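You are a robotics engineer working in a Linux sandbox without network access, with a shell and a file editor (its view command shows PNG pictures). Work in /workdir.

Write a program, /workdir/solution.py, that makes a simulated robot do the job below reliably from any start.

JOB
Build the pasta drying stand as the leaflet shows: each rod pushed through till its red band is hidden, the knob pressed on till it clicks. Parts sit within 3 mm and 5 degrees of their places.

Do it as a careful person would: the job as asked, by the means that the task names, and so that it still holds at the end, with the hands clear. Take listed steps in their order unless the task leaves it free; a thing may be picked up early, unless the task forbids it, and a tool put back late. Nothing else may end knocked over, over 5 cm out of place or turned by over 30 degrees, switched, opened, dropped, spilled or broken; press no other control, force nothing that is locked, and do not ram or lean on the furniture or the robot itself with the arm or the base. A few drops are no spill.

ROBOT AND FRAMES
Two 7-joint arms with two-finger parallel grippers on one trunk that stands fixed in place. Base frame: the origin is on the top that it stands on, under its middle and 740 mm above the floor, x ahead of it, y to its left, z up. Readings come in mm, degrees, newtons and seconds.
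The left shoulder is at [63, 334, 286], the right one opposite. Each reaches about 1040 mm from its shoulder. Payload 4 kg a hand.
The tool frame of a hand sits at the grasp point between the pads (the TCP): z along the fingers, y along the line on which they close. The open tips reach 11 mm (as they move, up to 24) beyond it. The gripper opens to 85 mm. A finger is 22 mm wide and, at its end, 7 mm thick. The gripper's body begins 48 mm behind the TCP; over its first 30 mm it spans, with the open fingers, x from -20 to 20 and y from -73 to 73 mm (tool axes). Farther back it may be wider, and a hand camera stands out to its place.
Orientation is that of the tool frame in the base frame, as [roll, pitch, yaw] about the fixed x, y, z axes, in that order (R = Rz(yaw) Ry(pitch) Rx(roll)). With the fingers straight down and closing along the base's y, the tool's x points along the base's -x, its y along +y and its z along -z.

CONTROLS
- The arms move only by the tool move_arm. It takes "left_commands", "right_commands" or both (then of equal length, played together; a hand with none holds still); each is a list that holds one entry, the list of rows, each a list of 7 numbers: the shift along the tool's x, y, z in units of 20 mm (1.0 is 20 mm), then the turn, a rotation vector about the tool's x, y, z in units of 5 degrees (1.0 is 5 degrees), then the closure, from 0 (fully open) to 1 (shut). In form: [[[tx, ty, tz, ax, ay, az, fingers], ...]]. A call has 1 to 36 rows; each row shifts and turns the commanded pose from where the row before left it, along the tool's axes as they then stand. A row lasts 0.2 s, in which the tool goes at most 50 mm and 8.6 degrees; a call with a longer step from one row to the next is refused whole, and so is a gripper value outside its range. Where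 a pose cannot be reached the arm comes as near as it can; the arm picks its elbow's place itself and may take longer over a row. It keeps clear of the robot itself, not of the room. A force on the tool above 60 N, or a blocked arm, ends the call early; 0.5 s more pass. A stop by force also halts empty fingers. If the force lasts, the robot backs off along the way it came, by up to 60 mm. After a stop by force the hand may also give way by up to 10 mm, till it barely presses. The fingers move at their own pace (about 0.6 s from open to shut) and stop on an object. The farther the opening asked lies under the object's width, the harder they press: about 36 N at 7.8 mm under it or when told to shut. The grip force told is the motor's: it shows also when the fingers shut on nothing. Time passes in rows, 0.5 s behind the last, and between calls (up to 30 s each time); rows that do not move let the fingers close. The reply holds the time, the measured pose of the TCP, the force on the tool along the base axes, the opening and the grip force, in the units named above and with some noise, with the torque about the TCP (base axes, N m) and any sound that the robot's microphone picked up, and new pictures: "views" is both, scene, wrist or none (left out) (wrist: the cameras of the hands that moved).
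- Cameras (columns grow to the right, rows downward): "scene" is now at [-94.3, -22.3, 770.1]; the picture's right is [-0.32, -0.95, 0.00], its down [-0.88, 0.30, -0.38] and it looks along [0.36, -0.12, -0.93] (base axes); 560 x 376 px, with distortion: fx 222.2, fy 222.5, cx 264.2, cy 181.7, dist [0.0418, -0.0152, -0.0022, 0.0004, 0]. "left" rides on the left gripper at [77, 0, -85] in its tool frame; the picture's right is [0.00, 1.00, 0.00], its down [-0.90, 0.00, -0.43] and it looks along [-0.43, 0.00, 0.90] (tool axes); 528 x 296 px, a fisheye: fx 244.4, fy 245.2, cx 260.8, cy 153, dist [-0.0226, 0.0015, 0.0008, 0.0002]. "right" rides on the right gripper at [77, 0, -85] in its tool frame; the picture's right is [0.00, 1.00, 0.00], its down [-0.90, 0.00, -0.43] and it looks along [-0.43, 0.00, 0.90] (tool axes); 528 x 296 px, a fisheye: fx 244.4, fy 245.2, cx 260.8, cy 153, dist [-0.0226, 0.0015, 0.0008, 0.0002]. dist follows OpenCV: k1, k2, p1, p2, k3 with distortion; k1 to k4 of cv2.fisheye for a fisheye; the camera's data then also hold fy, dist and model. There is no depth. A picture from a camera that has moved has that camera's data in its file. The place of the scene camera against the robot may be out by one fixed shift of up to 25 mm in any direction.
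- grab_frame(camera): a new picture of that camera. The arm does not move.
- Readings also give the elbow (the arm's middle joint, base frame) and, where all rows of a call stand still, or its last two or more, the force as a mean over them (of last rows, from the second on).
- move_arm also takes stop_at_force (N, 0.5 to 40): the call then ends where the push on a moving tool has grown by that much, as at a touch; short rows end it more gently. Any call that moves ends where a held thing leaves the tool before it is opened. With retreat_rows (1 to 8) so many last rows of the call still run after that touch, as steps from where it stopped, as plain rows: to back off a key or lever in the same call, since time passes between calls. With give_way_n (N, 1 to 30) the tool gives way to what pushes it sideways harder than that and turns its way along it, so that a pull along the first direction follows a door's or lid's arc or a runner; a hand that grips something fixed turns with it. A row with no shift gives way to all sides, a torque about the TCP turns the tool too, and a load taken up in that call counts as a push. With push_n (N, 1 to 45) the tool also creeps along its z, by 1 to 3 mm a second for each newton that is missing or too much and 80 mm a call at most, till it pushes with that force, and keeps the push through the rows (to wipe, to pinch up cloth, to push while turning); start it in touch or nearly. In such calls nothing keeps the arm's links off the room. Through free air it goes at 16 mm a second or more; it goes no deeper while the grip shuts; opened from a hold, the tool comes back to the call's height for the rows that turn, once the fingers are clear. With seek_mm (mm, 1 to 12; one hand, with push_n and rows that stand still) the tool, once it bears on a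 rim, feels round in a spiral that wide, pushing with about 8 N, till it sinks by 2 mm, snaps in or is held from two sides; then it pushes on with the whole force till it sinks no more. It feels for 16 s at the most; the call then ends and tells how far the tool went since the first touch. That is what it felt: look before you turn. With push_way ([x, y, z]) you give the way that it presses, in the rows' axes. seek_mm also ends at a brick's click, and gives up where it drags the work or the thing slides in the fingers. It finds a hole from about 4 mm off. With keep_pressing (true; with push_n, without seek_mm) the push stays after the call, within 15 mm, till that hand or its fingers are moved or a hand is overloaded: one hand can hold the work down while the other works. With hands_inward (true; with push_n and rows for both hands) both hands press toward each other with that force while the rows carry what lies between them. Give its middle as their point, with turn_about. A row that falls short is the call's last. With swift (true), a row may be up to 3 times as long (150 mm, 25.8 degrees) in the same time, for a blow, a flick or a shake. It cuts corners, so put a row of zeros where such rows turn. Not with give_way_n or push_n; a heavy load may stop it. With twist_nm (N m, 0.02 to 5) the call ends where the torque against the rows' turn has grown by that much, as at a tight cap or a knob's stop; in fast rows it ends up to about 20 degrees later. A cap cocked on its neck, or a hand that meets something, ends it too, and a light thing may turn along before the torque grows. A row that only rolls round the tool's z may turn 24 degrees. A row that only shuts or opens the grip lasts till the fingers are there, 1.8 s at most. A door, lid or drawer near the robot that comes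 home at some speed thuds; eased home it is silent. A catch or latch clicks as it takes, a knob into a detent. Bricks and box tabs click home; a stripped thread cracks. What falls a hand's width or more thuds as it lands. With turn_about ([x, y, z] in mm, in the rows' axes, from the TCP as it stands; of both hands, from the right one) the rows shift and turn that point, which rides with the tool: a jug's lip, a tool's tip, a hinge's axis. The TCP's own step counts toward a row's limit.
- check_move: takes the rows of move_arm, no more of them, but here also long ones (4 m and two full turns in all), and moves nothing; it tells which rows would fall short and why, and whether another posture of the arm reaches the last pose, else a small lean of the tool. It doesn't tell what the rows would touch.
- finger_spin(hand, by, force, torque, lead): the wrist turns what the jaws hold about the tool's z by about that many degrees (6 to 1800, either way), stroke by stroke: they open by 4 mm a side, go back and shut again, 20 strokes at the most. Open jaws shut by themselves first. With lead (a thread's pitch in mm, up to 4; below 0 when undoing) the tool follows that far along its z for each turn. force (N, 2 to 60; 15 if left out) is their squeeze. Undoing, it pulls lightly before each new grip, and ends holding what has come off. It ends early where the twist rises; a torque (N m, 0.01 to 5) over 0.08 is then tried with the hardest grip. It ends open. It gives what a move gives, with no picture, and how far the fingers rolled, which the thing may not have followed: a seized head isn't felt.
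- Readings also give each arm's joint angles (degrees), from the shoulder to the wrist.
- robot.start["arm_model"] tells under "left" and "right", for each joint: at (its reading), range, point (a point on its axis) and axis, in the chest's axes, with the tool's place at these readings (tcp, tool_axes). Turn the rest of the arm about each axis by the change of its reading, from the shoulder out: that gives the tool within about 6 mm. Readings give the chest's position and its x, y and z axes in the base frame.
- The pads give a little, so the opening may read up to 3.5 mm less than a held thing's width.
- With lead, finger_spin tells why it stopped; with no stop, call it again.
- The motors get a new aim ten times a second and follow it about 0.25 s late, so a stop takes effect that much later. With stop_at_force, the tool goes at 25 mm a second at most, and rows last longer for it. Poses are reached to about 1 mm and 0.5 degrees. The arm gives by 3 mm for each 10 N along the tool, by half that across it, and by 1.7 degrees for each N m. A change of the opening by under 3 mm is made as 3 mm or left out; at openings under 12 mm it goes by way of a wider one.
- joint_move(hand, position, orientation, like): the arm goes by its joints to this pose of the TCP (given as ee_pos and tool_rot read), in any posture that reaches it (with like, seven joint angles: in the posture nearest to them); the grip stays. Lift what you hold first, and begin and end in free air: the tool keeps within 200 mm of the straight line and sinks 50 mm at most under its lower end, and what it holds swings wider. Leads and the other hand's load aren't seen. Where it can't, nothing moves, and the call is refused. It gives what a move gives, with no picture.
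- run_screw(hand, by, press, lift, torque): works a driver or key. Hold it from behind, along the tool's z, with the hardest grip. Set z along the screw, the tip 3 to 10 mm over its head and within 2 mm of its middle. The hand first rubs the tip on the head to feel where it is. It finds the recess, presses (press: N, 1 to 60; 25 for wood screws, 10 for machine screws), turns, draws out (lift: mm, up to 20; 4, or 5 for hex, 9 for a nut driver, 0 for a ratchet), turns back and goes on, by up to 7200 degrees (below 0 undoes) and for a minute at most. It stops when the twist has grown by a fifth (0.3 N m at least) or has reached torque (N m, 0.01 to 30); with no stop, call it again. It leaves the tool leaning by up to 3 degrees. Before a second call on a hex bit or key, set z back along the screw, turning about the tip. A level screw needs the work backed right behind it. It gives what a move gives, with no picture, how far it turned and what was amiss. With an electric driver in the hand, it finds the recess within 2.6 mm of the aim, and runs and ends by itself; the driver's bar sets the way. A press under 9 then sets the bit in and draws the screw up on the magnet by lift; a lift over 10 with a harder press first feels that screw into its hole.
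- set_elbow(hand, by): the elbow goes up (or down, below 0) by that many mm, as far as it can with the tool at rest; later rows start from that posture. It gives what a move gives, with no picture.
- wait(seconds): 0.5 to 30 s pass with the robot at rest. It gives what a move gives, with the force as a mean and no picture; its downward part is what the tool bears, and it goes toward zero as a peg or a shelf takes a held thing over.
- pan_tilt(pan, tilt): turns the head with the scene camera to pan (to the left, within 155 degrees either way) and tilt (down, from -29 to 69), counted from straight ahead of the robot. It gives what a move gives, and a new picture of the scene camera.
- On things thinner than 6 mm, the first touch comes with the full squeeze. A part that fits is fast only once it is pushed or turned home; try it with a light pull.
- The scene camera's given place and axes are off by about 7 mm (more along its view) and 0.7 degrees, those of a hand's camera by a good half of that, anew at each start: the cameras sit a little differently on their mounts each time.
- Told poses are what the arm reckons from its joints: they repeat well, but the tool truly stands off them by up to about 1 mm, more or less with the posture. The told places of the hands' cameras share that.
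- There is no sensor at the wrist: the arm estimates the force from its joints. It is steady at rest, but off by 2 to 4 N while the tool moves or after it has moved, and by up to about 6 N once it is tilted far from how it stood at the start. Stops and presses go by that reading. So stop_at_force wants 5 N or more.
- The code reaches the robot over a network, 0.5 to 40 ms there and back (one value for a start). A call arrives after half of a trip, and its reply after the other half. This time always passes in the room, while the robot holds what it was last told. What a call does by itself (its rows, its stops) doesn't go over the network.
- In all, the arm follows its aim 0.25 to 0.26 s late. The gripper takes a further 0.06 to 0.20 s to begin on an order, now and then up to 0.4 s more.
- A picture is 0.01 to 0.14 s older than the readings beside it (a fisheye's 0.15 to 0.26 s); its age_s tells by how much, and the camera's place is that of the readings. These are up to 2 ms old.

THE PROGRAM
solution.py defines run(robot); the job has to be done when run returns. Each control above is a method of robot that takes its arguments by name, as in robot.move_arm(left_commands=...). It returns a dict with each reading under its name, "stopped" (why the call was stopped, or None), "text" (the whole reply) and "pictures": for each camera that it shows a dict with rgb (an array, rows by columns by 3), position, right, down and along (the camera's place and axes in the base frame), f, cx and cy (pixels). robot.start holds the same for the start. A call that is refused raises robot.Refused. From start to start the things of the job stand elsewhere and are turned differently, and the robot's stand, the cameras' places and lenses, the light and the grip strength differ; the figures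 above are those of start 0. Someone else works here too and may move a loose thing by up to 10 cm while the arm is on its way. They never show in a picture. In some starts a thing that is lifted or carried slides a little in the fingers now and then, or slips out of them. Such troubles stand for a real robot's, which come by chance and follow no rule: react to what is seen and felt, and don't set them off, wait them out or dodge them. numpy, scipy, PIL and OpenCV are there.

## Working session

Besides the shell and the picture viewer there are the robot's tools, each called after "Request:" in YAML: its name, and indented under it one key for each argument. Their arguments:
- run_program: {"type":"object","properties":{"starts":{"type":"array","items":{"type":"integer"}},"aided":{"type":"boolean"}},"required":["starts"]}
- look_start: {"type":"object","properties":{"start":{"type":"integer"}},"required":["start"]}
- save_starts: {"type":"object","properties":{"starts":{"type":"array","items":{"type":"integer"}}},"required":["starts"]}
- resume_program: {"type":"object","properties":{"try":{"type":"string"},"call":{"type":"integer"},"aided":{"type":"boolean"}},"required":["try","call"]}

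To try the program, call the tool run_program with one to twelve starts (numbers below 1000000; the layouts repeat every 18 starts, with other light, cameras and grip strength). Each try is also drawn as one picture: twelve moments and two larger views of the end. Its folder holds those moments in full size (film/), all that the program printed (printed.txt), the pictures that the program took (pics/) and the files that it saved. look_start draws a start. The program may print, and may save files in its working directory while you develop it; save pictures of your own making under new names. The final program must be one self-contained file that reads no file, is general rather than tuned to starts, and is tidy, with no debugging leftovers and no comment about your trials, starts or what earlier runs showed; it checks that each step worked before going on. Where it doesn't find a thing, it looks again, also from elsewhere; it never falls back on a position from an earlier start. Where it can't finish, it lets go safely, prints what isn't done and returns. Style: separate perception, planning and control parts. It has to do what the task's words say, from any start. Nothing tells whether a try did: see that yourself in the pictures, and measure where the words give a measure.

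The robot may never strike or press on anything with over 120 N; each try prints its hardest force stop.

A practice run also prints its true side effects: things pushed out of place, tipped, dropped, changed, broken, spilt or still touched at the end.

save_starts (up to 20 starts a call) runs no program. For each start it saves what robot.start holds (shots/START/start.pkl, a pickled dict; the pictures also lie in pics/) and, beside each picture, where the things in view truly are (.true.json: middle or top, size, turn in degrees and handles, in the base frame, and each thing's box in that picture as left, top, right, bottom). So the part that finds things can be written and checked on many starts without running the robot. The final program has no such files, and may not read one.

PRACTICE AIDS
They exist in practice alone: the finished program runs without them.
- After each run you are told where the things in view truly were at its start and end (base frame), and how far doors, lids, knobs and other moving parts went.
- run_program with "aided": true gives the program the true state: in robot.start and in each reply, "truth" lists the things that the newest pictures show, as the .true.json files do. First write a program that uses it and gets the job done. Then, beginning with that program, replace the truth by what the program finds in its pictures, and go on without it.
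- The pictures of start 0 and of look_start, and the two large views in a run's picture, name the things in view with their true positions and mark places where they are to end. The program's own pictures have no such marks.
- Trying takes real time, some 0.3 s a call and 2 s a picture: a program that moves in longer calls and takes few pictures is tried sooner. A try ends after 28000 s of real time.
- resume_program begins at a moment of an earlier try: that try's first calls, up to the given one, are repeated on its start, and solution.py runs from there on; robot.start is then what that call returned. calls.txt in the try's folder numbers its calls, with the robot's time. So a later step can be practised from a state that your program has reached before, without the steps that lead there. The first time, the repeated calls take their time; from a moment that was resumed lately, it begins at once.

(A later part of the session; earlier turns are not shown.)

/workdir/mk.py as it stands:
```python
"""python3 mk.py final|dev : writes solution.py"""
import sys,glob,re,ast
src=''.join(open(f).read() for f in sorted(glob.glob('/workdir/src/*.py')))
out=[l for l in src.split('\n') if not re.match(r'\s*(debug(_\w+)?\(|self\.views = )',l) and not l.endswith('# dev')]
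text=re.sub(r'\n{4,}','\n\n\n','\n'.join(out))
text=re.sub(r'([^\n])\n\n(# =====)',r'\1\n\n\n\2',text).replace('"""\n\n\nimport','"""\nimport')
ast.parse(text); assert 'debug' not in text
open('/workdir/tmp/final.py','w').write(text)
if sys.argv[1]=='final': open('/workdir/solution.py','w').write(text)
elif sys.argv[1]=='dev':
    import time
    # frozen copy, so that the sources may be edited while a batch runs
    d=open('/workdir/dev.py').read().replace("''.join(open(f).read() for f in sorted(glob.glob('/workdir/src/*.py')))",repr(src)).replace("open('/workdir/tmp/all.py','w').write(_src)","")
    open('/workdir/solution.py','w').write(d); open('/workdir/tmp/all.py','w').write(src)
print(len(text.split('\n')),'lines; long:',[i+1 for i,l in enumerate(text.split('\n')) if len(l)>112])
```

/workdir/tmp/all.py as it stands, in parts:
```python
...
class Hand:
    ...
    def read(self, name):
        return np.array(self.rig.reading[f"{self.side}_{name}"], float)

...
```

```bash
cd /workdir && python3 mk.py dev && nproc && cat tmp/zs.sh && (OMP_NUM_THREADS=1 python3 fuzz.py 69 55 58 78 79 80 81 > tmp/za.txt 2>&1 &) ; (OMP_NUM_THREADS=1 python3 fuzz.py 82 83 84 59 10 14 47 > tmp/zb.txt 2>&1 &) ; cat src/c3_find.py
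```

```text
2816 lines; long: []
2
cat tmp/za.txt tmp/zb.txt | grep -v -E "HEARD" | uniq | awk '/^SEED/{if(b)printf "%s",t; t="";b=0} {t=t $0 "\n"} /Not done|Traceback/{b=1} /At step/{if($0 !~ /moved\.$/) b=1} END{if(b)printf "%s",t}' | cut -c1-190; grep -c "stand is built" tmp/za.txt tmp/zb.txt; grep -c "Not done" tmp/za.txt tmp/zb.txt


# =============================================================================
# Perception: finding things on the table
# =============================================================================

BASES = [(62, y, 0, 62, y, 0, 52) for y in (-333, 333)] + [(-10, 0, 0, 20, 0, 0, 60)]


class Raster:
    """A grid of cells over the table and its surroundings."""

    CELL = 3.0
    ORIGIN = np.array([-240.0, -990.0])
    SHAPE = (300, 610)
    places = ORIGIN + CELL * np.moveaxis(np.indices(SHAPE), 0, -1)

    @classmethod
    def at(cls, image, points):
        cells = np.moveaxis((np.asarray(points)[..., :2] - cls.ORIGIN) / cls.CELL, -1, 0)
        values = ndimage.map_coordinates(image, cells.reshape(2, -1), order=1, mode="nearest")
        return values.reshape(cells.shape[1:])

    @classmethod
    def distance(cls, mask):
        """How far each cell is from the mask."""
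        if not mask.any():
            return np.full(cls.SHAPE, 1e3, np.float32)
        return cls.CELL * cv2.distanceTransform(np.uint8(~mask), cv2.DIST_L2, 5)

    @classmethod
    def grown(cls, mask, by):
        return cls.distance(mask) <= by if by > 0 else cls.distance(~mask) > -by

    @classmethod
    def under(cls, capsules, margin=0.0):
        """The cells under these capsules."""
        mask = np.zeros(cls.SHAPE, np.uint8)
        for capsule in np.reshape(capsules, (-1, 7)):
            ends = [np.round((capsule[i:i + 2] - cls.ORIGIN) / cls.CELL)[::-1].astype(int)
                    for i in (0, 3)]
            cv2.line(mask, *ends, 1, max(1, round(2 * (capsule[6] + margin) / cls.CELL)))
        return mask > 0


def from_above(view, height):
    """Pixels of the raster's cells at this height, and how well the view shows each."""
    points = np.insert(Raster.places, 2, height, axis=-1)
    pixels, rays = view.project(points), view.eye - points
    steepness = rays[..., 2] / np.linalg.norm(rays, axis=-1)
    return pixels, view.sample(view.clear, pixels) * (steepness > 0.42) * steepness ** 8


def mosaic(views, material, height):
    """A material's map at this height, from the steepest views; and which cells were seen."""
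    total, weight = np.zeros((2, *Raster.SHAPE))
    for view in views:
        pixels, quality = from_above(view, height)
        total += quality * view.sample(getattr(view, material), pixels)
        weight += quality
    return np.float32(total / (weight + 1e-9)), weight > 0


class Ground:
    """The table: where it is, what is bare, and where something bulky stands."""

    def __init__(self, views=()):
        self.to_upright = Raster.distance(Raster.places[..., 0] < 80)
        self.to_fixture = np.zeros(Raster.SHAPE, np.float32)
        if views:
            self.find_table(views)

    def find_table(self, views):
        self.bare = np.zeros(Raster.SHAPE, bool)
        for view in views:
            pixels, quality = from_above(view, 4.0)
            self.bare |= (quality > 0) & (view.sample(view.table, pixels) > 0.6)
        wide = Raster.grown(Raster.grown(self.bare, -8), 8)
        labels, _ = ndimage.label(Raster.grown(wide, 30))
        wide &= labels == np.bincount(labels[wide]).argmax()
        hull = cv2.convexHull(np.argwhere(wide)[:, ::-1].astype(np.int32))
        self.top = cv2.fillConvexPoly(np.zeros(Raster.SHAPE, np.uint8), hull, 1) > 0
        self.bulky = Raster.grown(Raster.grown(~self.bare, -75), 75)
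        self.area = self.top & ~self.bulky
        self.find_uprights()

    def find_uprights(self):
        """Takes all that is bulky for tall; but the hand may stand out a little over the table's sides."""
        ahead = Raster.places[..., 0]
        overhang = Raster.grown(self.top, 55) & ~self.top & (ahead > 80)
        upright = self.bulky & (ahead < ahead[self.top].max() - 60) & ~overhang & ~Raster.under(BASES, 45)
        self.to_upright = Raster.distance(Raster.grown(Raster.grown(upright, -30), 30))

    def find_fixtures(self, views, parts):
        """Marks the brown rack and cradle, which the parts hide in places."""
        brown = (mosaic(views, "brown", 15.0)[0] > 0.5) & Raster.grown(self.area, -9)
        brown &= ~Raster.under(BASES, 15)
        for part in parts:
            brown &= ~Raster.under(part.capsules_at(part.pose), 1 if isinstance(part, (Rod, Post)) else 9)
        brown = ndimage.binary_opening(brown, np.ones((2, 2)))
        labels, count = ndimage.label(Raster.grown(brown, 24))
        fixtures = np.zeros(Raster.SHAPE, np.uint8)
        for label in range(1, count + 1):
            cells = np.argwhere(brown & (labels == label))
            if len(cells) >= 10:
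                cv2.fillConvexPoly(fixtures, cv2.convexHull(np.int32(cells[:, ::-1])), 1)
        self.to_fixture = Raster.distance(fixtures > 0)
        cradle = [part.capsules_at(part.pose)[0] for part in parts if isinstance(part, Post)]
        self.to_border = Raster.distance((fixtures > 0) | ~self.area | Raster.under(BASES)
                                         | Raster.under(cradle, 8))

    def gaps(self, centres, radii):
        """How far spheres are from the fixtures and from anything upright."""
        return np.minimum(*(np.hypot(Raster.at(beside, centres), np.maximum(centres[..., 2] - top, 0))
                            for beside, top in ((self.to_fixture, 26), (self.to_upright, 285)))) - radii


def template_peaks(image, ground, length, width, count):
    """Centres and azimuths of the places that look most like a strip of this size."""
    half = int((length / 2 + 15) / Raster.CELL)
    offsets = Raster.CELL * (np.moveaxis(np.indices((2 * half + 1,) * 2), 0, -1) - half)
    azimuths = np.arange(0, 180, 3)
    scores = []
    for azimuth in azimuths:
        along, across = (np.abs(offsets @ heading(azimuth + turn)[:2]) for turn in (0, 90))
        body = (along < length / 2 - 3) & (across < width / 2 - 2)
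        flank = (along < length / 2) & (np.abs(across - width / 2 - 7) < 4)
        tip = (np.abs(along - length / 2 - 9) < 5) & (across < width / 2)
        kernel = body / body.sum() - 0.5 * flank / flank.sum() - 0.2 * tip / tip.sum()
        scores.append(cv2.filter2D(image, -1, np.float32(kernel), borderType=cv2.BORDER_CONSTANT))
    best, turns = np.max(scores, axis=0) * ground.area, azimuths[np.argmax(scores, axis=0)]
    for _ in range(count):
        for cell in peaks_of(best, 0.4, 0, 1):
            centre, run = np.r_[Raster.places[cell], 0], heading(turns[cell]) * length / 2
            best[Raster.under([[*centre - run, *centre + run, 28]])] = 0
            yield Raster.places[cell], turns[cell]


def peaks_of(scores, least, spacing, count):
    scores = scores.copy()
    for _ in range(count):
        cell = np.unravel_index(scores.argmax(), scores.shape)
        if scores[cell] < least:
            return
        yield cell
        scores[np.linalg.norm(Raster.places - Raster.places[cell], axis=-1) < spacing] = 0


def looks(views, material, points):
    """A material's mean over sets of points (the last axis but one) in the views that show them."""
    total = weight = 0
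    for view in views:
        pixels = view.project(points)
        seen = view.sample(view.clear, pixels) * (200 / np.linalg.norm(points - view.eye, axis=-1)) ** 4
        image = view.rgb[..., 1].copy() if material == "light" else getattr(view, material)
        total, weight = total + (seen * view.sample(image, pixels)).sum(-1), weight + seen.sum(-1)
    return total / (weight + 1e-6)


def best_views(views, point, count=3):
    """The nearest views that show this point."""
    showing = [view for view in views if view.sample(view.clear, view.project(point[None]))[0] > 0.5
               and view.eye[2] - point[2] > 0.4 * np.linalg.norm(view.eye - point)]
    return sorted(showing, key=lambda view: np.linalg.norm(view.eye - point))[:count]


def best_guess(guesses, slack, views, kinds, least, reach=7.0, among=()):
    """The guess whose outline fits best, after its fit, or None."""
    rated = []
    for part in guesses:
        near = best_views(views, part.centre)
        if near:
            fit = Fit({part: slack}, near, reach, among=among)
            part.rating = sum(weight * fit.share(part, kind) for kind, weight in kinds.items())
            rated.append(part)
    best = max(rated, key=lambda part: part.rating, default=None)
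    return best if best and best.rating > least else None


def find_bars(views, ground):
    wood = mosaic(views, "wood", 24.0)[0] * ground.area
    found = []
    for centre, azimuth in template_peaks(wood, ground, Bar.LENGTH, Bar.WIDTH, 4):
        guesses = [kind(frame([*centre, 0], Z, heading(azimuth))) for kind in (LowerBar, UpperBar)]
        found.append(best_guess(guesses, FLAT, views, {RIM: 0.5, HOLLOW: 0.5}, 0.45))
    found = sorted(filter(None, found), key=lambda bar: bar.rating)
    return list({type(bar): bar for bar in found}.values())


def find_feet(views, ground, stand):
    """The crossed foot bars of a stand, turned as nearly as can be like its last pose; or None."""
    last, wood = stand[0].pose, mosaic(views, "wood", 24.0)[0] * ground.area
    known = azimuth_of(last[:3, 0])
    others = (frame([*centre, 0], Z, heading(known + wrap(azimuth - known, 90)))
              for centre, azimuth in template_peaks(wood, ground, Bar.LENGTH, Bar.WIDTH, 6))
    for place in itertools.chain([last], others):
        riders = [type(part)(place @ inverse(last) @ part.pose) for part in stand[2:]]
        if feet := best_guess([Feet(place)], FLAT, views, {RIM: 1.0}, 0.45, 10.0, riders):
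            return feet
    return None


def rolled_to_holes(post, views):
    """Turns a post about its axis until its holes lie on the dark spots in the views."""
    rolls = np.arange(0, 180, 3)
    darkness = np.zeros(len(rolls))
    mouths = np.array([(hole[:3, 3], way * hole[:3, 2]) for hole in Post.holes for way in (-1, 1)])
    for view in views:
        place = view.tools[post.carrier] @ post.pose if post.carrier else post.pose
        axes = np.array([mouths[:, 1] @ (place[:3, :3] @ rotation(roll * Z)).T for roll in rolls])
        points = apply(place, mouths[:, 0]) + (Post.RADIUS - 1) * axes
        pixels = view.project(points)
        weights = ramp((unit(view.eye - points) * axes).sum(-1), 0.5, 0.9)
        weights *= view.sample(view.clear, pixels)
        light = view.sample(view.rgb, pixels)[..., 1]
        if weights.sum() > 0:
            darkness += (weights * (np.average(light, weights=weights) - light)).sum(1)
    post.pose = post.pose @ pose(axes=rotation(rolls[darkness.argmax()] * Z))
    return post


def find_post(views, ground):
    wood = mosaic(views, "wood", 27.0)[0] * ground.area
    guesses = []
    for centre, azimuth in template_peaks(wood, ground, 330, 2 * Post.RADIUS, 3):
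        for axis in (heading(azimuth), -heading(azimuth)):
            post = Post(frame([*centre, 27] - axis * 138, axis, Z))
            near = best_views(views, post.centre)
            if near:
                Fit({post: LYING}, near, 12.0)
                guesses.append(rolled_to_holes(post, near))
    weights = {RIM: 0.3, HOLLOW: 0.35, TIP: 0.35}
    post = best_guess(guesses, [5, 5, 4, 5, 5, 5], views, weights, 0.4, 6.0)
    return [post] if post else []


def find_rods(views, ground):
    """Each rod is found by its red band, from which its wood runs out both ways."""
    azimuths = np.arange(0, 180, 1.5)
    reaches = np.r_[-140:-24:8, 28:144:8]
    lines = np.array([reaches[:, None] * heading(azimuth) for azimuth in azimuths])
    aside = np.array([12 * heading(azimuth + 90) for azimuth in azimuths])[:, None]
    rods, spots = [], []
    for view in views:
        pixels, quality = from_above(view, 12.0)
        redness = ndimage.gaussian_filter(view.sample(view.red, pixels), 1.5)
        for cell in peaks_of(redness * (quality > 0.06) * Raster.grown(ground.area, -6), 0.4, 21, 14):
            spots.append((-quality[cell], len(spots), view, np.r_[Raster.places[cell], 12.0]))
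    for _, _, view, spot in sorted(spots):
        sight = unit(spot - view.eye)
        if any(np.linalg.norm(np.cross(apply(rod.pose, np.outer((-20, -10, 0, 10, 20), Z)) - spot,
                                       sight), axis=1).min() < 12 for rod in rods):
            continue
        stripe = (looks([view], "wood", spot + lines) - 0.25 * looks([view], "wood", spot + lines + aside)
                  - 0.25 * looks([view], "wood", spot + lines - aside))
        if stripe.max() < 0.4:
            continue
        axis = heading(azimuths[stripe.argmax()])
        along = np.arange(-40, 41, 2.0)
        paint = view.sample(view.red, view.project(spot + along[:, None] * axis)) + 1e-6
        spot = spot + np.average(along, weights=paint) * axis
        guesses = [Rod(frame(spot + sight * (height - 12) / sight[2], axis, Z)) for height in (6, 18)]
        rod = best_guess(guesses, LYING, views, {RIM: 0.8, BAND: 0.2}, 0.33, 5.0)
        rods += [rod] if rod and 2 < rod.centre[2] < 40 else []
    distinct = []
    for rod in sorted(rods, key=lambda rod: -rod.rating):
        if all(np.linalg.norm((rod.centre - other.centre)[:2]) > 11 for other in distinct):
            distinct.append(rod)
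    return distinct


def find_knob(views, ground):
    brown = mosaic(views, "brown", Knob.RADIUS)[0]
    table = mosaic(views, "table", Knob.RADIUS)[0]
    radii = Raster.CELL * np.hypot(*(np.indices((23, 23)) - 11))
    core, halo = np.float32(radii < 15), np.float32(np.abs(radii - 27) < 4)
    scores = (cv2.filter2D(brown, -1, core / core.sum() - 0.7 * halo / halo.sum())
              + 0.2 * cv2.filter2D(table, -1, halo / halo.sum() - core / core.sum()))
    guesses = []
    for cell in peaks_of(scores * Raster.grown(ground.area, -6), 0.35, 30, 4):
        centre = np.r_[Raster.places[cell], Knob.RADIUS]
        guesses += [Knob(frame(centre + 3 * axis, axis, Z)) for axis in ring(8)]
    knob = best_guess(guesses, [5, 5, 0.5, 6, 6, 25], views, {BROWN: 1.0}, 0.3, 5.0)
    if knob:        # one that has rolled may rest on its ball with the neck in the air
        tops = [knob.pose[:3, 2], -Z, *(ring(8) - 0.6 * Z), *(ring(6) - 1.6 * Z)]
        guesses = [Knob(frame(knob.centre, top, Z + 0.1 * X)) for top in tops]
        knob = best_guess(guesses, [4, 4, 0.5, 15, 15, 15], views, {BROWN: 1.0}, 0.5, 5.0)
    return [knob] if knob else []


FINDERS = {LowerBar: find_bars, UpperBar: find_bars, Post: find_post, Rod: find_rods, Knob: find_knob}


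def resting_slack(part):
    return FLAT if isinstance(part, Bar) else ROLLING if isinstance(part, Knob) else LYING


def held_slack(part):
    """How far a carried part may have moved, in the tool's axes."""
    return {Post: [4, 1, 3, 6, 4, 1], Rod: [3, 1.2, 3, 1, 3, 0.5],
            Knob: [2, 0.7, 2, 8, 8, 8]}.get(type(part), GRIPPED)


def marks_of(part):
    """The kinds of edge that fix a part lengthwise."""
    return {Rod: [TIP, BAND], Knob: [BROWN]}.get(type(part), [HOLLOW])


def recognised(fit, part):
    """Whether enough of a part's outline was found, with its marks if they are in view."""
    hidden_marks = fit.support[part][marks_of(part), 0].sum() < 5
    return fit.share(part) > 0.4 and (hidden_marks or fit.share(part, *marks_of(part)) > 0.28)


def find_parts(views, ground, kinds=FINDERS):
    finders = dict.fromkeys(FINDERS[kind] for kind in kinds)
    return [part for finder in finders for part in finder(views, ground) if type(part) in kinds]


def calibrate(views):
    """Finds the cameras' mounts from overlapping views of the parts."""
    for reach in (14.0, 7.0, 4.0):
        kinds = [kind for kind in FINDERS if reach < 10 or kind is not Rod]
        parts = find_parts(views, Ground(views), kinds)
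        for view in views:
            view.camera.certainty = Camera.UNKNOWN
        if parts:
            Fit({part: resting_slack(part) for part in parts}, views, reach, calibrate=6)
```

```bash
cd /workdir && sed -n 260,523p src/f_plan.py
```

```text
            for place in places:
                if place is None or reach_down(world, hand, grip, place):
                    return hand, grip, place
    return None


# =============================================================================
# Planning: places
# =============================================================================

def choose_site(world):
    """The middle of the stand: within reach of both arms, with as little to clear away as can be."""
    left, right = (np.linalg.norm(Raster.places - hand.chain.shoulder[:2], axis=-1)
                   for hand in world.hands)
    ahead = Raster.places[..., 0]
    cost = 0.08 * np.abs(left - 1.45 * right) + 0.06 * np.abs(ahead - 310)
    cost += 2.0 * np.maximum(SWEEP + 12 - world.ground.to_border, 0)
    cost += 30.0 * np.maximum(SWEEP - world.ground.to_border, 0)
    cost += 3.0 * (np.maximum(left - 600, 0) + np.maximum(350 - left, 0) + np.maximum(right - 480, 0)
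                   + np.maximum(260 - right, 0) + np.maximum(240 - ahead, 0))
    for part in world.loose:
        gap = Raster.distance(Raster.under(part.capsules_at(part.pose)))
        if isinstance(part, (Rod, Knob)):
            cost += 30 * (gap < keep_off(part) + 3)
        elif isinstance(part, UpperBar):
            cost += 0.4 * np.maximum(100 - gap, 0)
    return np.r_[Raster.places[np.unravel_index(cost.argmin(), cost.shape)], 0.0]


def keep_off(part):
    """How far from the stand's middle a waiting part has to lie."""
    return CANOPY - Knob.RADIUS if isinstance(part, Knob) else SWEEP + 4


def gap_to_site(world, part):
    capsules = part.capsules_at(part.pose)
    return (segment_distances(world.site, capsules[:, :3], capsules[:, 3:6]) - capsules[:, 6]).min()


def footprint_room(room, part, places):
    """How much room a part would have at each of these poses."""
    spheres = spheres_along(part.capsules, 0.4)
    places = np.asarray(places)
    centres = spheres[:, :3] @ places[:, :3, :3].transpose(0, 2, 1) + places[:, None, :3, 3]
    return (Raster.at(room, centres) - spheres[:, 3]).min(1)


def lower_bar_places(world, bar):
    """Poses of the lower bar at the site that suit the post's hand and leave room for the upper bar."""
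    best = azimuth_of(world.site - world.hands[0].chain.shoulder) + 32
    places = np.array([frame(world.site, Z, heading(best + turn + half))
                       for turn in (0, -10, 10, -20, 20, -30) for half in (0, 180)])
    upper = world.the(UpperBar)
    fits = ((footprint_room(world.room_map([bar]), bar, places) > 6)
            & (footprint_room(world.room_map([bar, upper]), bar, places @ UPPER_ON_LOWER) > 3))
    return list(places[fits])


def assembly_places(world, part):
    """The poses in the stand that a part may take."""
    if isinstance(part, LowerBar):
        return lower_bar_places(world, part)
    if isinstance(part, Knob):
        seat = world.the(Post).pose @ KNOB_ON_POST
        return [seat @ pose(axes=rotation(turn * Z)) for turn in range(0, 360, 15)]
    seat = world.the(LowerBar).pose @ (UPPER_ON_LOWER if isinstance(part, UpperBar) else POST_ON_LOWER)
    return [seat, seat @ HALF_TURN]


def neighbours(world, part):
    """The loose parts that lie next to this one, the nearest first."""
    own = spheres_along(part.capsules_at(part.pose), 0)
    gaps = {other: sphere_gap(own, spheres_along(other.capsules_at(other.pose), 0))
            for other in world.loose if other is not part}
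    return sorted((other for other in gaps if gaps[other] < 30), key=gaps.get)


def covered(world, part):
    """Whether another loose part lies across this one."""
    own = spheres_along(part.capsules_at(part.pose), 0)
    others = spheres_along(world.capsules(without=[part, *world.built]), 0)
    offsets = others[:, None, :3] - own[:, :3]
    return bool(((np.linalg.norm(offsets[..., :2], axis=-1) < others[:, 3:]) & (offsets[..., 2] > 5)).any())


def plan_assembly(world, parts):
    """Hand, grip and place for putting one of these like parts into the stand, or None."""
    grips = [grip for part in parts for grip in assembly_grips(part)]
    if isinstance(parts[0], Rod):
        for grip in grips:      # the rods next to the stand go first, before its fan grows over them
            grip.cost += 0.06 * min(gap_to_site(world, grip.part), 600) + 80 * covered(world, grip.part)
        return plan_carry(world, hands_for(world, parts[0]), grips)
    return plan_carry(world, world.hands, grips, assembly_places(world, parts[0]))


def lying_flat(part):
    """The part's pose when it lies on the bare table at the origin, turned as it is now."""
    if isinstance(part, Bar):
        return frame((0, 0, 0), Z, part.pose[:3, 0])
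    axis = part.pose[:3, 2]
    level = heading(azimuth_of(axis))
    turn = unit(np.cross(axis, level)) * np.degrees(np.arccos(np.clip(axis @ level, -1, 1)))
    flat = pose(axes=rotation(turn) @ part.pose[:3, :3])
    return shifted(flat, part.width / 2 * Z - apply(flat, part.middle))


def spare_places(world, part):
    """Free places on the table, off the stand's site, where a part can wait; the best first."""
    from_site = np.linalg.norm(Raster.places - world.site[:2], axis=-1) - keep_off(part) + 6
    room = np.minimum(world.room_map([part]), from_site)
    cells = Raster.places[::4, ::4][room[::4, ::4] > part.width / 2 + 10]
    turns = np.arange(-180, 180, 45 if isinstance(part, Knob) else 10)
    places = np.tile([pose(axes=rotation(turn * Z)) @ lying_flat(part) for turn in turns], (len(cells), 1, 1))
    places[:, :2, 3] += np.repeat(cells, len(turns), axis=0)
    clear = footprint_room(room, part, places)
    middles = np.repeat(cells, len(turns), axis=0)
    reach = np.min([np.abs(np.linalg.norm(middles - hand.chain.shoulder[:2], axis=1) - 370)
                    for hand in hands_for(world, part)], axis=0)
    cost = (0.03 * np.linalg.norm(middles - part.centre[:2], axis=1) + 0.03 * np.abs(np.tile(turns, len(cells)))
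            + np.maximum(28 - clear, 0) + 0.15 * np.maximum(reach - 130, 0)
            + 0.3 * np.maximum(170 - middles[:, 0], 0)
            + 0.4 * np.maximum(70 - Raster.at(Raster.distance(~world.ground.top), middles), 0))
    chosen = []
    for place in places[clear > 9][np.argsort(cost[clear > 9])[:4000]]:
        if all(far > 45 or turn > 35 for far, turn in (separation(place, other) for other in chosen)):
            chosen.append(place)
            yield place


def stand_to_come(world):
    """The post and its fan of rods, as they will stand at the end."""
    last = azimuth_of(Post.holes[-1][:3, 2])
    post = Post(frame(world.site, Z, heading(entry_azimuth(world) - last)) @ POST_ON_LOWER)
    return [post, *(Rod(post.pose @ hole) for hole in Post.holes)]


def handy(world, part, place):
    """Whether the part can be taken from this place when its turn comes."""
    later, part = copy.copy(world), copy.copy(part)
    later.loose = [other for other in world.loose if other.pose is not part.pose] + [part]
    part.pose = place
    if isinstance(part, (Rod, Knob)):
        later.built = world.built[:2] + stand_to_come(world)
    grips = [grip for grip in assembly_grips(part) if grip.cost < 14]
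    places = assembly_places(world, part) if isinstance(part, Post) and len(world.built) == 2 else (None,)
    return plan_carry(later, hands_for(world, part), grips, places) is not None


def plan_aside(world, part):
    """Hand, grip and place for moving a part to where it is handy, or None."""
    places = (place for place in itertools.islice(spare_places(world, part), 80) if handy(world, part, place))
    for _ in range(5):
        plan = plan_carry(world, world.hands, carrying_grips(part), list(itertools.islice(places, 4)))
        if plan:
            return plan
    return None


# =============================================================================
# Planning: viewpoints
# =============================================================================

# Survey views as eye, target and azimuth of the picture's top, for the left and the right hand.
SURVEY = ([((270, 130, 450), (220, 130, 0), -172), ((300, 290, 380), (260, 300, 0), -90),
           ((400, 230, 360), (270, 210, 0), 0)],
          [((270, -570, 450), (230, -570, 0), -178), ((330, -280, 380), (260, -230, 0), -90),
           ((400, -430, 360), (260, -430, 0), 0)])


def viewpoints(target, azimuths, elevations, distances):
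    """Tool poses whose camera looks at the target, the likeliest first."""
    for distance, elevation, azimuth, roll in itertools.product(distances, elevations, azimuths,
                                                                (0, 180, 90, -90)):
        way = np.cos(np.radians(elevation)) * heading(azimuth) + np.sin(np.radians(elevation)) * Z
        yield camera_pose(target + distance * way, target, rotation(roll * way) @ -heading(azimuth))


def viewpoints_like(eye, target, azimuth):
    """The tool pose for a survey view, and others that can stand in for it."""
    for rise, shift, turn in itertools.product((0, 80, 160), (0 * X, 90 * X, 90 * Y, -90 * Y), (0, 90, -90)):
        yield camera_pose(eye + rise * Z + shift, target, heading(azimuth + turn))


def views_of_fan(world, hand, elevation):
    """Tool poses for a picture of all rods of the stand."""
    middle = apply(world.the(Post).pose, Post.holes[4][:3, 3])
    azimuths = azimuth_of(hand.chain.shoulder - middle) + np.array([0, 40, -40, 90, -90, 180])
    return viewpoints(middle, azimuths, (elevation,), (340, 380))


def rank_viewpoints(world, hand, tools, keenness):
    """The best few of these tool poses that are free; keenness weighs their order against the arm's way."""
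    space = world.space(hand, alone=True)
    tools = np.array(list(tools)).reshape(-1, 4, 4)
    options = []
    for rank, tool in enumerate(tools[space.hand_gap(tools) > 22]):
        if len(options) > 3 and keenness * rank > min(cost for cost, _ in options):
            break
        q = next(hand.chain.postures(tool), None)
        if q is not None and space.limb_gap(q)[0] > 22:
            options.append((joint_distance(q, hand.joints) + 4 * max(0, 20 - hand.chain.room(q))
                            + keenness * rank, tool))
    return [tool for _, tool in sorted(options, key=lambda option: option[0])[:4]]


def parking_poses(hand):
    """Tool poses in which a hand is out of the other one's way."""
    for azimuth, reach, height in itertools.product((22, 42, 60), (440, 520), (240, 380)):
        way = heading(azimuth * np.sign(hand.chain.shoulder[1]))
        yield frame(hand.chain.shoulder * [1, 1, 0] + reach * way + height * Z, -Z, way)


# =============================================================================
# Planning: threading the rods
# =============================================================================

def entry_azimuth(world):
    """The side of the stand from which the right hand pushes the rods in."""
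    return azimuth_of(world.hands[1].chain.shoulder - world.site) + 75


def entry_side(seat, azimuth):
    """Of the two ways along a hole, the one nearer to this azimuth."""
    return seat[:3, 2] * np.sign(seat[:3, 2] @ heading(azimuth))


def post_holds(post, hole, exit_azimuth):
    """Tool poses that steady the post above a hole, with the camera on that hole; the best first."""
    options = []
    for aside, tilt, rise, back in itertools.product((45, 36, -45, -36, 27), (40, 46),
                                                     (45, 36, 27, 18), (6, 12)):
        if hole[2, 3] + rise < Post.LENGTH + 1:
            way = np.cos(np.radians(tilt)) * heading(exit_azimuth + aside) + np.sin(np.radians(tilt)) * Z
            tool = backed(frame(apply(post.pose, hole[:3, 3] + rise * Z), -way, -Z), back)
            options.append((45 - abs(aside) + 12 * (aside < 0) + tilt - 0.4 * rise + 0.7 * back, tool))
    return [tool for _, tool in sorted(options, key=lambda option: option[0])]


def turn_needed(world, hole):
    """By how much the stand has to be turned for this hole to face the right hand."""
    return wrap(entry_azimuth(world) - azimuth_of((world.the(Post).pose @ hole)[:3, 2]), 180)


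def choose_hold(world, hand, hole, turn):
    """Tool poses for taking the post and turning the stand, such that the rod's way stays free."""
    post = world.the(Post)
    seat, outward = apply(post.pose, hole[:3, 3]), heading(entry_azimuth(world) - turn)
    way = np.r_[seat + 330 * outward, seat - 160 * outward, Rod.RADIUS]
    stand = np.vstack([way, *(part.capsules_at(part.pose) for part in world.built if part is not post)])
    free = world.space(hand, HOLD_OPENING, without=world.built, alone=True)
    for tool in post_holds(post, hole, azimuth_of(-outward)):
        gaps = [Space(hand.chain, stand, world.ground, opening).hand_gap([tool, backed(tool, 25)]).min()
                for opening in (post.width, HOLD_OPENING)]
        path = [backed(tool, 55), tool, *(turned(tool, share * turn * Z, seat) for share in (0.5, 1))]
        if (min(gaps) > 3.5 and free.hand_gap(path).min() > 25
                and free.posture_for(path, hand.joints) is not None):
            return path
    raise Trouble("the left hand finds no hold on the post")


def threaded(centre, outward, hold):
    """The tool pose, above a rod that is held like this, which has it at the centre, pointing outward."""
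    in_hand = frame(hold[:3, 3], hold[:3, 2] * np.sign(hold[0, 2]), -Z)
    return frame(centre, outward, Z) @ inverse(in_hand)
```

```bash
cd /workdir && for i in $(seq 56); do pgrep -f fuzz.py >/dev/null || break; sleep 10; done; bash tmp/zs.sh
```

```text
SEED 69
  layout 0 [('lower', 312, -25), ('upper', 327, -245), ('knob', 412, -153), ('rod', 182, -23), ('rod', 279, -66)]
   site [ 378. -108.    0.]
   aside knob [ 456. -354.   17.]
   aside rod [120.   6.   6.]
At step 8: the right arm has no free path to [132. 115. 115.].
  moved rod [98. 36.  6.]
At step 8: moved.
At step 9: the right arm has no free path to [132. 115. 115.].
The stand is built.
  time 925 calls 455 pics 188 swings 11 cpu 61
SEED 82
  layout 12 [('upper', 242, -90), ('lower', 112, -255), ('knob', 180, -161), ('rod', 394, -710), ('rod', 105, -722)]
   site [ 279. -189.    0.]
   aside knob [180.  54.  17.]
At step 3: the other hand cannot get a look at the post.
  moved knob [216.  47.  17.]
At step 13: moved.
The stand is built.
  time 811 calls 389 pics 170 swings 10 cpu 26
SEED 59
  layout 14 [('upper', 217, -151), ('lower', 282, 266), ('knob', 200, -332), ('rod', 170, -730), ('rod', 159, -19), ('rod', 405, -333)]
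   site [279. -90.   0.]
   aside rod [252.  90.   6.]
   aside upper foot bar [ 228. -270.   15.]
  moved rod [ 280. -374.    6.]
At step 7: moved.
At step 13: the left arm has no free path to [ 200. -332.  116.].
The stand is built.
  time 843 calls 399 pics 178 swings 16 cpu 32
SEED 10
  layout 13 [('upper', 261, -42), ('lower', 284, 199), ('knob', 353, 478), ('rod', 282, -456), ('rod', 213, -530)]
   site [327.  -9.   0.]
   aside upper foot bar [168. 102.  15.]
  moved post [305. 343.  19.]
At step 3: moved.
At step 4: the left arm has no free path to [284. -27. 236.].
  moved knob [295. 497.  17.]
At step 13: moved.
The stand is built.
  time 758 calls 369 pics 172 swings 13 cpu 96
tmp/za.txt:7
tmp/zb.txt:7
tmp/za.txt:0
tmp/zb.txt:0
```

```bash
cd /workdir && python3 mk.py final && cp solution.py tmp/final_v5.py && rm -rf src_v5 && cp -r src src_v5 && md5sum solution.py && grep -n -i -E "debug|open\(|pickle|truth|TODO" solution.py; python3 -c "import ast;ast.parse(open('solution.py').read())"; python3 -m pyflakes solution.py 2>&1 | head
```

```text
2816 lines; long: []
c59c381e6f19acf61b6d4299ab690bd5  solution.py
python3.13: No module named pyflakes
```

Request:
run_program:
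  starts: [209,210,211,212,213,214,215,216,217]

```text
start 209: the program ran to its end; ended at 855 s after 502 calls; force stops 0; side effects: none; picture: runs/052_start209/film.png
truly, at the start (base frame, mm): lower foot bar middle [77.0, -161.0, 15.0], turned 31.0 degrees; upper foot bar middle [196.0, 37.0, 15.0], turned -4.0 degrees; drilled post middle [219.0, 162.0, 27.0], turned 90.0 degrees; drying rod middle [245.0, -739.0, 6.0], turned 167.0 degrees; drying rod middle [201.0, -657.0, 18.0], turned 0.0 degrees; drying rod middle [225.0, -598.0, 18.0], turned 180.0 degrees; drying rod middle [225.0, -569.0, 18.0], turned 180.0 degrees; drying rod middle [225.0, -541.0, 18.0], turned 180.0 degrees; drying rod middle [225.0, -512.0, 18.0], turned 180.0 degrees; drying rod middle [225.0, -483.0, 18.0], turned 180.0 degrees; drying rod middle [225.0, -454.0, 18.0], turned 180.0 degrees; drying rod middle [225.0, -425.0, 18.0], turned 180.0 degrees; acorn knob middle [239.0, -367.0, 17.0], turned -92.0 degrees; leaflet middle [-117.0, -528.0, 133.0], turned 88.0 degrees
truly, at the end (base frame, mm): lower foot bar middle [279.0, -101.0, 15.0], turned 145.0 degrees; upper foot bar middle [279.0, -101.0, 15.0], turned 55.0 degrees; drilled post middle [279.0, -101.0, 174.0], turned -37.0 degrees; drying rod middle [280.0, -100.0, 291.0], turned 103.0 degrees; drying rod middle [279.0, -100.0, 311.0], turned 123.0 degrees; drying rod middle [280.0, -101.0, 271.0], turned 83.0 degrees; drying rod middle [280.0, -101.0, 251.0], turned 63.0 degrees; drying rod middle [278.0, -100.0, 231.0], turned 43.0 degrees; drying rod middle [279.0, -100.0, 211.0], turned 23.0 degrees; drying rod middle [279.0, -100.0, 191.0], turned 3.0 degrees; drying rod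 middle [279.0, -100.0, 171.0], turned -16.0 degrees; drying rod middle [280.0, -100.0, 151.0], turned -37.0 degrees; acorn knob middle [279.0, -101.0, 353.0], turned 15.0 degrees; brood frame middle [135.0, 711.0, 65.0], turned 90.0 degrees
The stand is built.

start 210: the program ran to its end; ended at 841 s after 503 calls; force stops 0; side effects: none; picture: runs/052_start210/film.png
truly, at the start (base frame, mm): lower foot bar middle [104.0, -227.0, 15.0], turned 2.0 degrees; upper foot bar middle [288.0, -36.0, 15.0], turned -119.0 degrees; drilled post middle [219.0, 162.0, 27.0], turned 90.0 degrees; drying rod middle [228.0, -734.0, 6.0], turned -173.0 degrees; drying rod middle [225.0, -627.0, 18.0], turned 180.0 degrees; drying rod middle [225.0, -598.0, 18.0], turned 180.0 degrees; drying rod middle [225.0, -569.0, 18.0], turned 180.0 degrees; drying rod middle [225.0, -541.0, 18.0], turned 180.0 degrees; drying rod middle [225.0, -512.0, 18.0], turned 180.0 degrees; drying rod middle [225.0, -483.0, 18.0], turned 180.0 degrees; drying rod middle [225.0, -454.0, 18.0], turned 180.0 degrees; drying rod middle [225.0, -425.0, 18.0], turned 180.0 degrees; acorn knob middle [357.0, -311.0, 17.0], turned -39.0 degrees; leaflet middle [-153.0, -547.0, 133.0], turned 76.0 degrees
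truly, at the end (base frame, mm): lower foot bar middle [280.0, -83.0, 15.0], turned 145.0 degrees; upper foot bar middle [280.0, -83.0, 15.0], turned 55.0 degrees; drilled post middle [280.0, -83.0, 174.0], turned -37.0 degrees; drying rod middle [280.0, -82.0, 311.0], turned 124.0 degrees; drying rod middle [280.0, -83.0, 291.0], turned 102.0 degrees; drying rod middle [280.0, -83.0, 271.0], turned 84.0 degrees; drying rod middle [280.0, -83.0, 251.0], turned 63.0 degrees; drying rod middle [280.0, -83.0, 231.0], turned 43.0 degrees; drying rod middle [281.0, -82.0, 211.0], turned 23.0 degrees; drying rod middle [280.0, -82.0, 191.0], turned 3.0 degrees; drying rod middle [280.0, -82.0, 171.0], turned -17.0 degrees; drying rod middle [280.0, -83.0, 151.0], turned -36.0 degrees; acorn knob middle [280.0, -83.0, 353.0], turned -39.0 degrees; brood frame middle [135.0, 711.0, 65.0], turned 90.0 degrees
The stand is built.

start 211: the program ran to its end; ended at 864 s after 531 calls; force stops 0; side effects: none; picture: runs/052_start211/film.png
truly, at the start (base frame, mm): lower foot bar middle [178.0, 75.0, 15.0], turned -73.0 degrees; upper foot bar middle [408.0, 107.0, 15.0], turned -75.0 degrees; drilled post middle [269.0, 412.0, 27.0], turned 90.0 degrees; drying rod middle [275.0, -407.0, 18.0], turned 180.0 degrees; drying rod middle [275.0, -377.0, 18.0], turned 180.0 degrees; drying rod middle [275.0, -348.0, 18.0], turned 180.0 degrees; drying rod middle [225.0, -510.0, 6.0], turned -160.0 degrees; drying rod middle [275.0, -291.0, 18.0], turned 180.0 degrees; drying rod middle [275.0, -262.0, 18.0], turned 180.0 degrees; drying rod middle [275.0, -233.0, 18.0], turned 180.0 degrees; drying rod middle [275.0, -204.0, 18.0], turned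 180.0 degrees; drying rod middle [275.0, -138.0, 6.0], turned 4.0 degrees; acorn knob middle [351.0, 479.0, 17.0], turned -51.0 degrees
truly, at the end (base frame, mm): lower foot bar middle [299.0, 18.0, 15.0], turned -24.0 degrees; upper foot bar middle [299.0, 18.0, 15.0], turned 66.0 degrees; drilled post middle [299.0, 17.0, 174.0], turned -26.0 degrees; drying rod middle [299.0, 17.0, 291.0], turned 114.0 degrees; drying rod middle [299.0, 17.0, 271.0], turned 94.0 degrees; drying rod middle [299.0, 17.0, 251.0], turned 74.0 degrees; drying rod middle [298.0, 17.0, 311.0], turned 134.0 degrees; drying rod middle [298.0, 17.0, 231.0], turned 54.0 degrees; drying rod middle [299.0, 18.0, 211.0], turned 34.0 degrees; drying rod middle [298.0, 17.0, 191.0], turned 14.0 degrees; drying rod middle [298.0, 18.0, 171.0], turned -6.0 degrees; drying rod middle [298.0, 17.0, 151.0], turned 154.0 degrees; acorn knob middle [299.0, 17.0, 353.0], turned 50.0 degrees
The stand is built.

start 212: the program ran to its end; ended at 872 s after 525 calls; force stops 0; side effects: none; picture: runs/052_start212/film.png
truly, at the start (base frame, mm): lower foot bar middle [182.0, -241.0, 15.0], turned 107.0 degrees; upper foot bar middle [273.0, 92.0, 15.0], turned 4.0 degrees; drilled post middle [219.0, 162.0, 27.0], turned 90.0 degrees; drying rod middle [108.0, -761.0, 6.0], turned -177.0 degrees; drying rod middle [225.0, -627.0, 18.0], turned 180.0 degrees; drying rod middle [225.0, -598.0, 18.0], turned 180.0 degrees; drying rod middle [225.0, -569.0, 18.0], turned 180.0 degrees; drying rod middle [225.0, -541.0, 18.0], turned 180.0 degrees; drying rod middle [225.0, -512.0, 18.0], turned 180.0 degrees; drying rod middle [338.0, -193.0, 6.0], turned 106.0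 degrees; drying rod middle [225.0, -454.0, 18.0], turned 180.0 degrees; drying rod middle [225.0, -425.0, 18.0], turned 180.0 degrees; acorn knob middle [94.0, -44.0, 17.0], turned -131.0 degrees
truly, at the end (base frame, mm): lower foot bar middle [277.0, -180.0, 15.0], turned 131.0 degrees; upper foot bar middle [277.0, -180.0, 15.0], turned 41.0 degrees; drilled post middle [277.0, -180.0, 174.0], turned -51.0 degrees; drying rod middle [278.0, -180.0, 311.0], turned 109.0 degrees; drying rod middle [278.0, -179.0, 291.0], turned 89.0 degrees; drying rod middle [278.0, -181.0, 271.0], turned 69.0 degrees; drying rod middle [278.0, -180.0, 251.0], turned 49.0 degrees; drying rod middle [277.0, -180.0, 231.0], turned 30.0 degrees; drying rod middle [277.0, -180.0, 211.0], turned 8.0 degrees; drying rod middle [277.0, -181.0, 151.0], turned 129.0 degrees; drying rod middle [278.0, -180.0, 191.0], turned -11.0 degrees; drying rod middle [277.0, -180.0, 171.0], turned -31.0 degrees; acorn knob middle [277.0, -180.0, 353.0], turned -72.0 degrees; brood frame middle [135.0, 711.0, 65.0], turned 90.0 degrees
The stand is built.

start 213: the program ran to its end; ended at 940 s after 572 calls; force stops 0; side effects: none; picture: runs/052_start213/film.png
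truly, at the start (base frame, mm): lower foot bar middle [308.0, -295.0, 15.0], turned -4.0 degrees; upper foot bar middle [256.0, 36.0, 15.0], turned 142.0 degrees; drilled post middle [269.0, 212.0, 27.0], turned 90.0 degrees; drying rod middle [275.0, -607.0, 18.0], turned 180.0 degrees; drying rod middle [275.0, -577.0, 18.0], turned 180.0 degrees; drying rod middle [275.0, -548.0, 18.0], turned 180.0 degrees; drying rod middle [209.0, -699.0, 6.0], turned -5.0 degrees; drying rod middle [275.0, -491.0, 18.0], turned 180.0 degrees; drying rod middle [275.0, -462.0, 18.0], turned 180.0 degrees; drying rod middle [275.0, -433.0, 18.0], turned 180.0 degrees; drying rod middle [275.0, -404.0, 18.0], turned 180.0 degrees; drying rod middle [275.0, -375.0, 18.0], turned 180.0 degrees; acorn knob middle [328.0, -134.0, 17.0], turned 28.0 degrees
truly, at the end (base frame, mm): lower foot bar middle [313.0, -160.0, 15.0], turned -48.0 degrees; upper foot bar middle [313.0, -160.0, 15.0], turned -138.0 degrees; drilled post middle [313.0, -160.0, 174.0], turned -50.0 degrees; drying rod middle [313.0, -159.0, 291.0], turned 91.0 degrees; drying rod middle [314.0, -160.0, 271.0], turned 71.0 degrees; drying rod middle [314.0, -161.0, 231.0], turned 30.0 degrees; drying rod middle [312.0, -160.0, 311.0], turned -70.0 degrees; drying rod middle [313.0, -160.0, 251.0], turned 51.0 degrees; drying rod middle [314.0, -160.0, 211.0], turned 10.0 degrees; drying rod middle [313.0, -160.0, 191.0], turned -10.0 degrees; drying rod middle [314.0, -160.0, 171.0], turned -30.0 degrees; drying rod middle [314.0, -160.0, 151.0], turned -49.0 degrees; acorn knob middle [313.0, -160.0, 353.0], turned 9.0 degrees
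At step 8: the rod did not come along.
The stand is built.

start 214: the program ran to its end; ended at 1018 s after 586 calls; force stops 0; side effects: none; picture: runs/052_start214/film.png
truly, at the start (base frame, mm): lower foot bar middle [156.0, -182.0, 15.0], turned -92.0 degrees; upper foot bar middle [236.0, 31.0, 15.0], turned 176.0 degrees; drilled post middle [219.0, 162.0, 27.0], turned 90.0 degrees; drying rod middle [225.0, -657.0, 18.0], turned 180.0 degrees; drying rod middle [225.0, -626.0, 18.0], turned -180.0 degrees; drying rod middle [225.0, -597.0, 18.0], turned -180.0 degrees; drying rod middle [225.0, -568.0, 18.0], turned -180.0 degrees; drying rod middle [244.0, -765.0, 6.0], turned -160.0 degrees; drying rod middle [225.0, -512.0, 18.0], turned 180.0 degrees; drying rod middle [225.0, -483.0, 18.0], turned 180.0 degrees; drying rod middle [225.0, -454.0, 18.0], turned 180.0 degrees; drying rod middle [244.0, -250.0, 6.0], turned 80.0 degrees; acorn knob middle [314.0, -101.0, 17.0], turned -71.0 degrees; leaflet middle [-136.0, -609.0, 133.0], turned 110.0 degrees
truly, at the end (base frame, mm): lower foot bar middle [278.0, -100.0, 15.0], turned -35.0 degrees; upper foot bar middle [278.0, -100.0, 15.0], turned -125.0 degrees; drilled post middle [278.0, -100.0, 174.0], turned -37.0 degrees; drying rod middle [278.0, -100.0, 291.0], turned 104.0 degrees; drying rod middle [279.0, -100.0, 271.0], turned 83.0 degrees; drying rod middle [278.0, -100.0, 251.0], turned 63.0 degrees; drying rod middle [278.0, -101.0, 231.0], turned 43.0 degrees; drying rod middle [279.0, -100.0, 311.0], turned 123.0 degrees; drying rod middle [278.0, -99.0, 211.0], turned 23.0 degrees; drying rod middle [279.0, -100.0, 191.0], turned 3.0 degrees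; drying rod middle [279.0, -100.0, 171.0], turned -16.0 degrees; drying rod middle [278.0, -100.0, 151.0], turned -36.0 degrees; acorn knob middle [278.0, -100.0, 353.0], turned 5.0 degrees; brood frame middle [135.0, 711.0, 65.0], turned 90.0 degrees
At step 4: the rod is not where it was.
The stand is built.

start 215: the program ran to its end; ended at 970 s after 567 calls; force stops 0; side effects: none; picture: runs/052_start215/film.png
truly, at the start (base frame, mm): lower foot bar middle [187.0, -203.0, 15.0], turned 92.0 degrees; upper foot bar middle [348.0, -45.0, 15.0], turned 80.0 degrees; drilled post middle [219.0, 162.0, 27.0], turned 90.0 degrees; drying rod middle [173.0, -769.0, 6.0], turned 175.0 degrees; drying rod middle [225.0, -627.0, 18.0], turned 180.0 degrees; drying rod middle [225.0, -598.0, 18.0], turned 180.0 degrees; drying rod middle [225.0, -569.0, 18.0], turned 180.0 degrees; drying rod middle [261.0, -220.0, 6.0], turned -90.0 degrees; drying rod middle [225.0, -512.0, 18.0], turned 180.0 degrees; drying rod middle [225.0, -483.0, 18.0], turned 180.0 degrees; drying rod middle [225.0, -454.0, 18.0], turned 180.0 degrees; drying rod middle [225.0, -425.0, 18.0], turned 180.0 degrees; acorn knob middle [100.0, -220.0, 17.0], turned -52.0 degrees
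truly, at the end (base frame, mm): lower foot bar middle [235.0, -24.0, 15.0], turned 160.0 degrees; upper foot bar middle [235.0, -24.0, 15.0], turned -110.0 degrees; drilled post middle [235.0, -24.0, 174.0], turned -22.0 degrees; drying rod middle [236.0, -23.0, 311.0], turned 138.0 degrees; drying rod middle [236.0, -23.0, 291.0], turned 118.0 degrees; drying rod middle [236.0, -24.0, 271.0], turned 98.0 degrees; drying rod middle [236.0, -24.0, 251.0], turned 79.0 degrees; drying rod middle [235.0, -24.0, 151.0], turned -22.0 degrees; drying rod middle [235.0, -23.0, 231.0], turned 58.0 degrees; drying rod middle [235.0, -24.0, 211.0], turned 39.0 degrees; drying rod middle [235.0, -23.0, 191.0], turned 18.0 degrees; drying rod middle [236.0, -23.0, 171.0], turned -2.0 degrees; acorn knob middle [235.0, -24.0, 353.0], turned 31.0 degrees; brood frame middle [135.0, 711.0, 65.0], turned 90.0 degrees
At step 13: the left arm has no free path to [  75. -191.  110.].
The stand is built.

start 216: the program ran to its end; ended at 1299 s after 710 calls; force stops 0; side effects: none; picture: runs/052_start216/film.png
truly, at the start (base frame, mm): lower foot bar middle [212.0, -261.0, 15.0], turned 124.0 degrees; upper foot bar middle [192.0, -4.0, 15.0], turned -40.0 degrees; drilled post middle [319.0, 162.0, 27.0], turned 90.0 degrees; drying rod middle [325.0, -657.0, 18.0], turned 180.0 degrees; drying rod middle [246.0, -760.0, 6.0], turned 156.0 degrees; drying rod middle [325.0, -598.0, 18.0], turned 180.0 degrees; drying rod middle [325.0, -569.0, 18.0], turned 180.0 degrees; drying rod middle [325.0, -541.0, 18.0], turned 180.0 degrees; drying rod middle [325.0, -512.0, 18.0], turned 180.0 degrees; drying rod middle [325.0, -483.0, 18.0], turned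 180.0 degrees; drying rod middle [325.0, -454.0, 18.0], turned 180.0 degrees; drying rod middle [423.0, -293.0, 6.0], turned -65.0 degrees; acorn knob middle [409.0, 70.0, 17.0], turned 48.0 degrees
truly, at the end (base frame, mm): lower foot bar middle [362.0, -163.0, 15.0], turned 125.0 degrees; upper foot bar middle [362.0, -163.0, 15.0], turned 35.0 degrees; drilled post middle [362.0, -163.0, 174.0], turned 123.0 degrees; drying rod middle [362.0, -163.0, 291.0], turned 85.0 degrees; drying rod middle [363.0, -163.0, 311.0], turned -77.0 degrees; drying rod middle [363.0, -163.0, 271.0], turned 63.0 degrees; drying rod middle [362.0, -162.0, 251.0], turned 44.0 degrees; drying rod middle [362.0, -164.0, 231.0], turned 24.0 degrees; drying rod middle [361.0, -163.0, 211.0], turned 4.0 degrees; drying rod middle [362.0, -163.0, 191.0], turned -16.0 degrees; drying rod middle [362.0, -163.0, 171.0], turned -36.0 degrees; drying rod middle [361.0, -163.0, 151.0], turned 124.0 degrees; acorn knob middle [362.0, -163.0, 353.0], turned 16.0 degrees; brood frame middle [235.0, 711.0, 65.0], turned 90.0 degrees
At step 3: the post and its place cannot be made out.
At step 3: the other hand cannot get a look at the post.
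At step 13: the left arm was stopped on its way (stopped (left hand): the held thing left the tool; the commanded pose is now the measured one).
At step 13: something lies where the knob is to go.
The stand is built.

start 217: the program ran to its end; ended at 1032 s after 612 calls; force stops 0; side effects: none; picture: runs/052_start217/film.png
truly, at the start (base frame, mm): lower foot bar middle [312.0, 63.0, 15.0], turned -90.0 degrees; upper foot bar middle [142.0, 489.0, 15.0], turned 4.0 degrees; drilled post middle [269.0, 412.0, 27.0], turned 90.0 degrees; drying rod middle [275.0, -407.0, 18.0], turned 180.0 degrees; drying rod middle [275.0, -377.0, 18.0], turned 180.0 degrees; drying rod middle [275.0, -348.0, 18.0], turned 180.0 degrees; drying rod middle [315.0, -486.0, 6.0], turned 169.0 degrees; drying rod middle [275.0, -291.0, 18.0], turned 180.0 degrees; drying rod middle [275.0, -262.0, 18.0], turned 180.0 degrees; drying rod middle [275.0, -233.0, 18.0], turned 180.0 degrees; drying rod middle [152.0, -97.0, 6.0], turned -180.0 degrees; drying rod middle [403.0, 17.0, 6.0], turned -105.0 degrees; acorn knob middle [228.0, 153.0, 17.0], turned 142.0 degrees
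truly, at the end (base frame, mm): lower foot bar middle [243.0, 3.0, 15.0], turned -20.0 degrees; upper foot bar middle [243.0, 3.0, 15.0], turned -110.0 degrees; drilled post middle [243.0, 3.0, 174.0], turned -21.0 degrees; drying rod middle [242.0, 3.0, 271.0], turned 99.0 degrees; drying rod middle [243.0, 3.0, 251.0], turned 78.0 degrees; drying rod middle [243.0, 4.0, 231.0], turned 58.0 degrees; drying rod middle [243.0, 4.0, 291.0], turned 119.0 degrees; drying rod middle [242.0, 4.0, 211.0], turned 39.0 degrees; drying rod middle [243.0, 3.0, 191.0], turned 19.0 degrees; drying rod middle [242.0, 3.0, 171.0], turned -1.0 degrees; drying rod middle [243.0, 4.0, 311.0], turned 139.0 degrees; drying rod middle [243.0, 4.0, 151.0], turned -21.0 degrees; acorn knob middle [243.0, 3.0, 353.0], turned -20.0 degrees
At step 1: the rod is not where it was.
At step 13: the knob and its place cannot be made out.
The stand is built.
```

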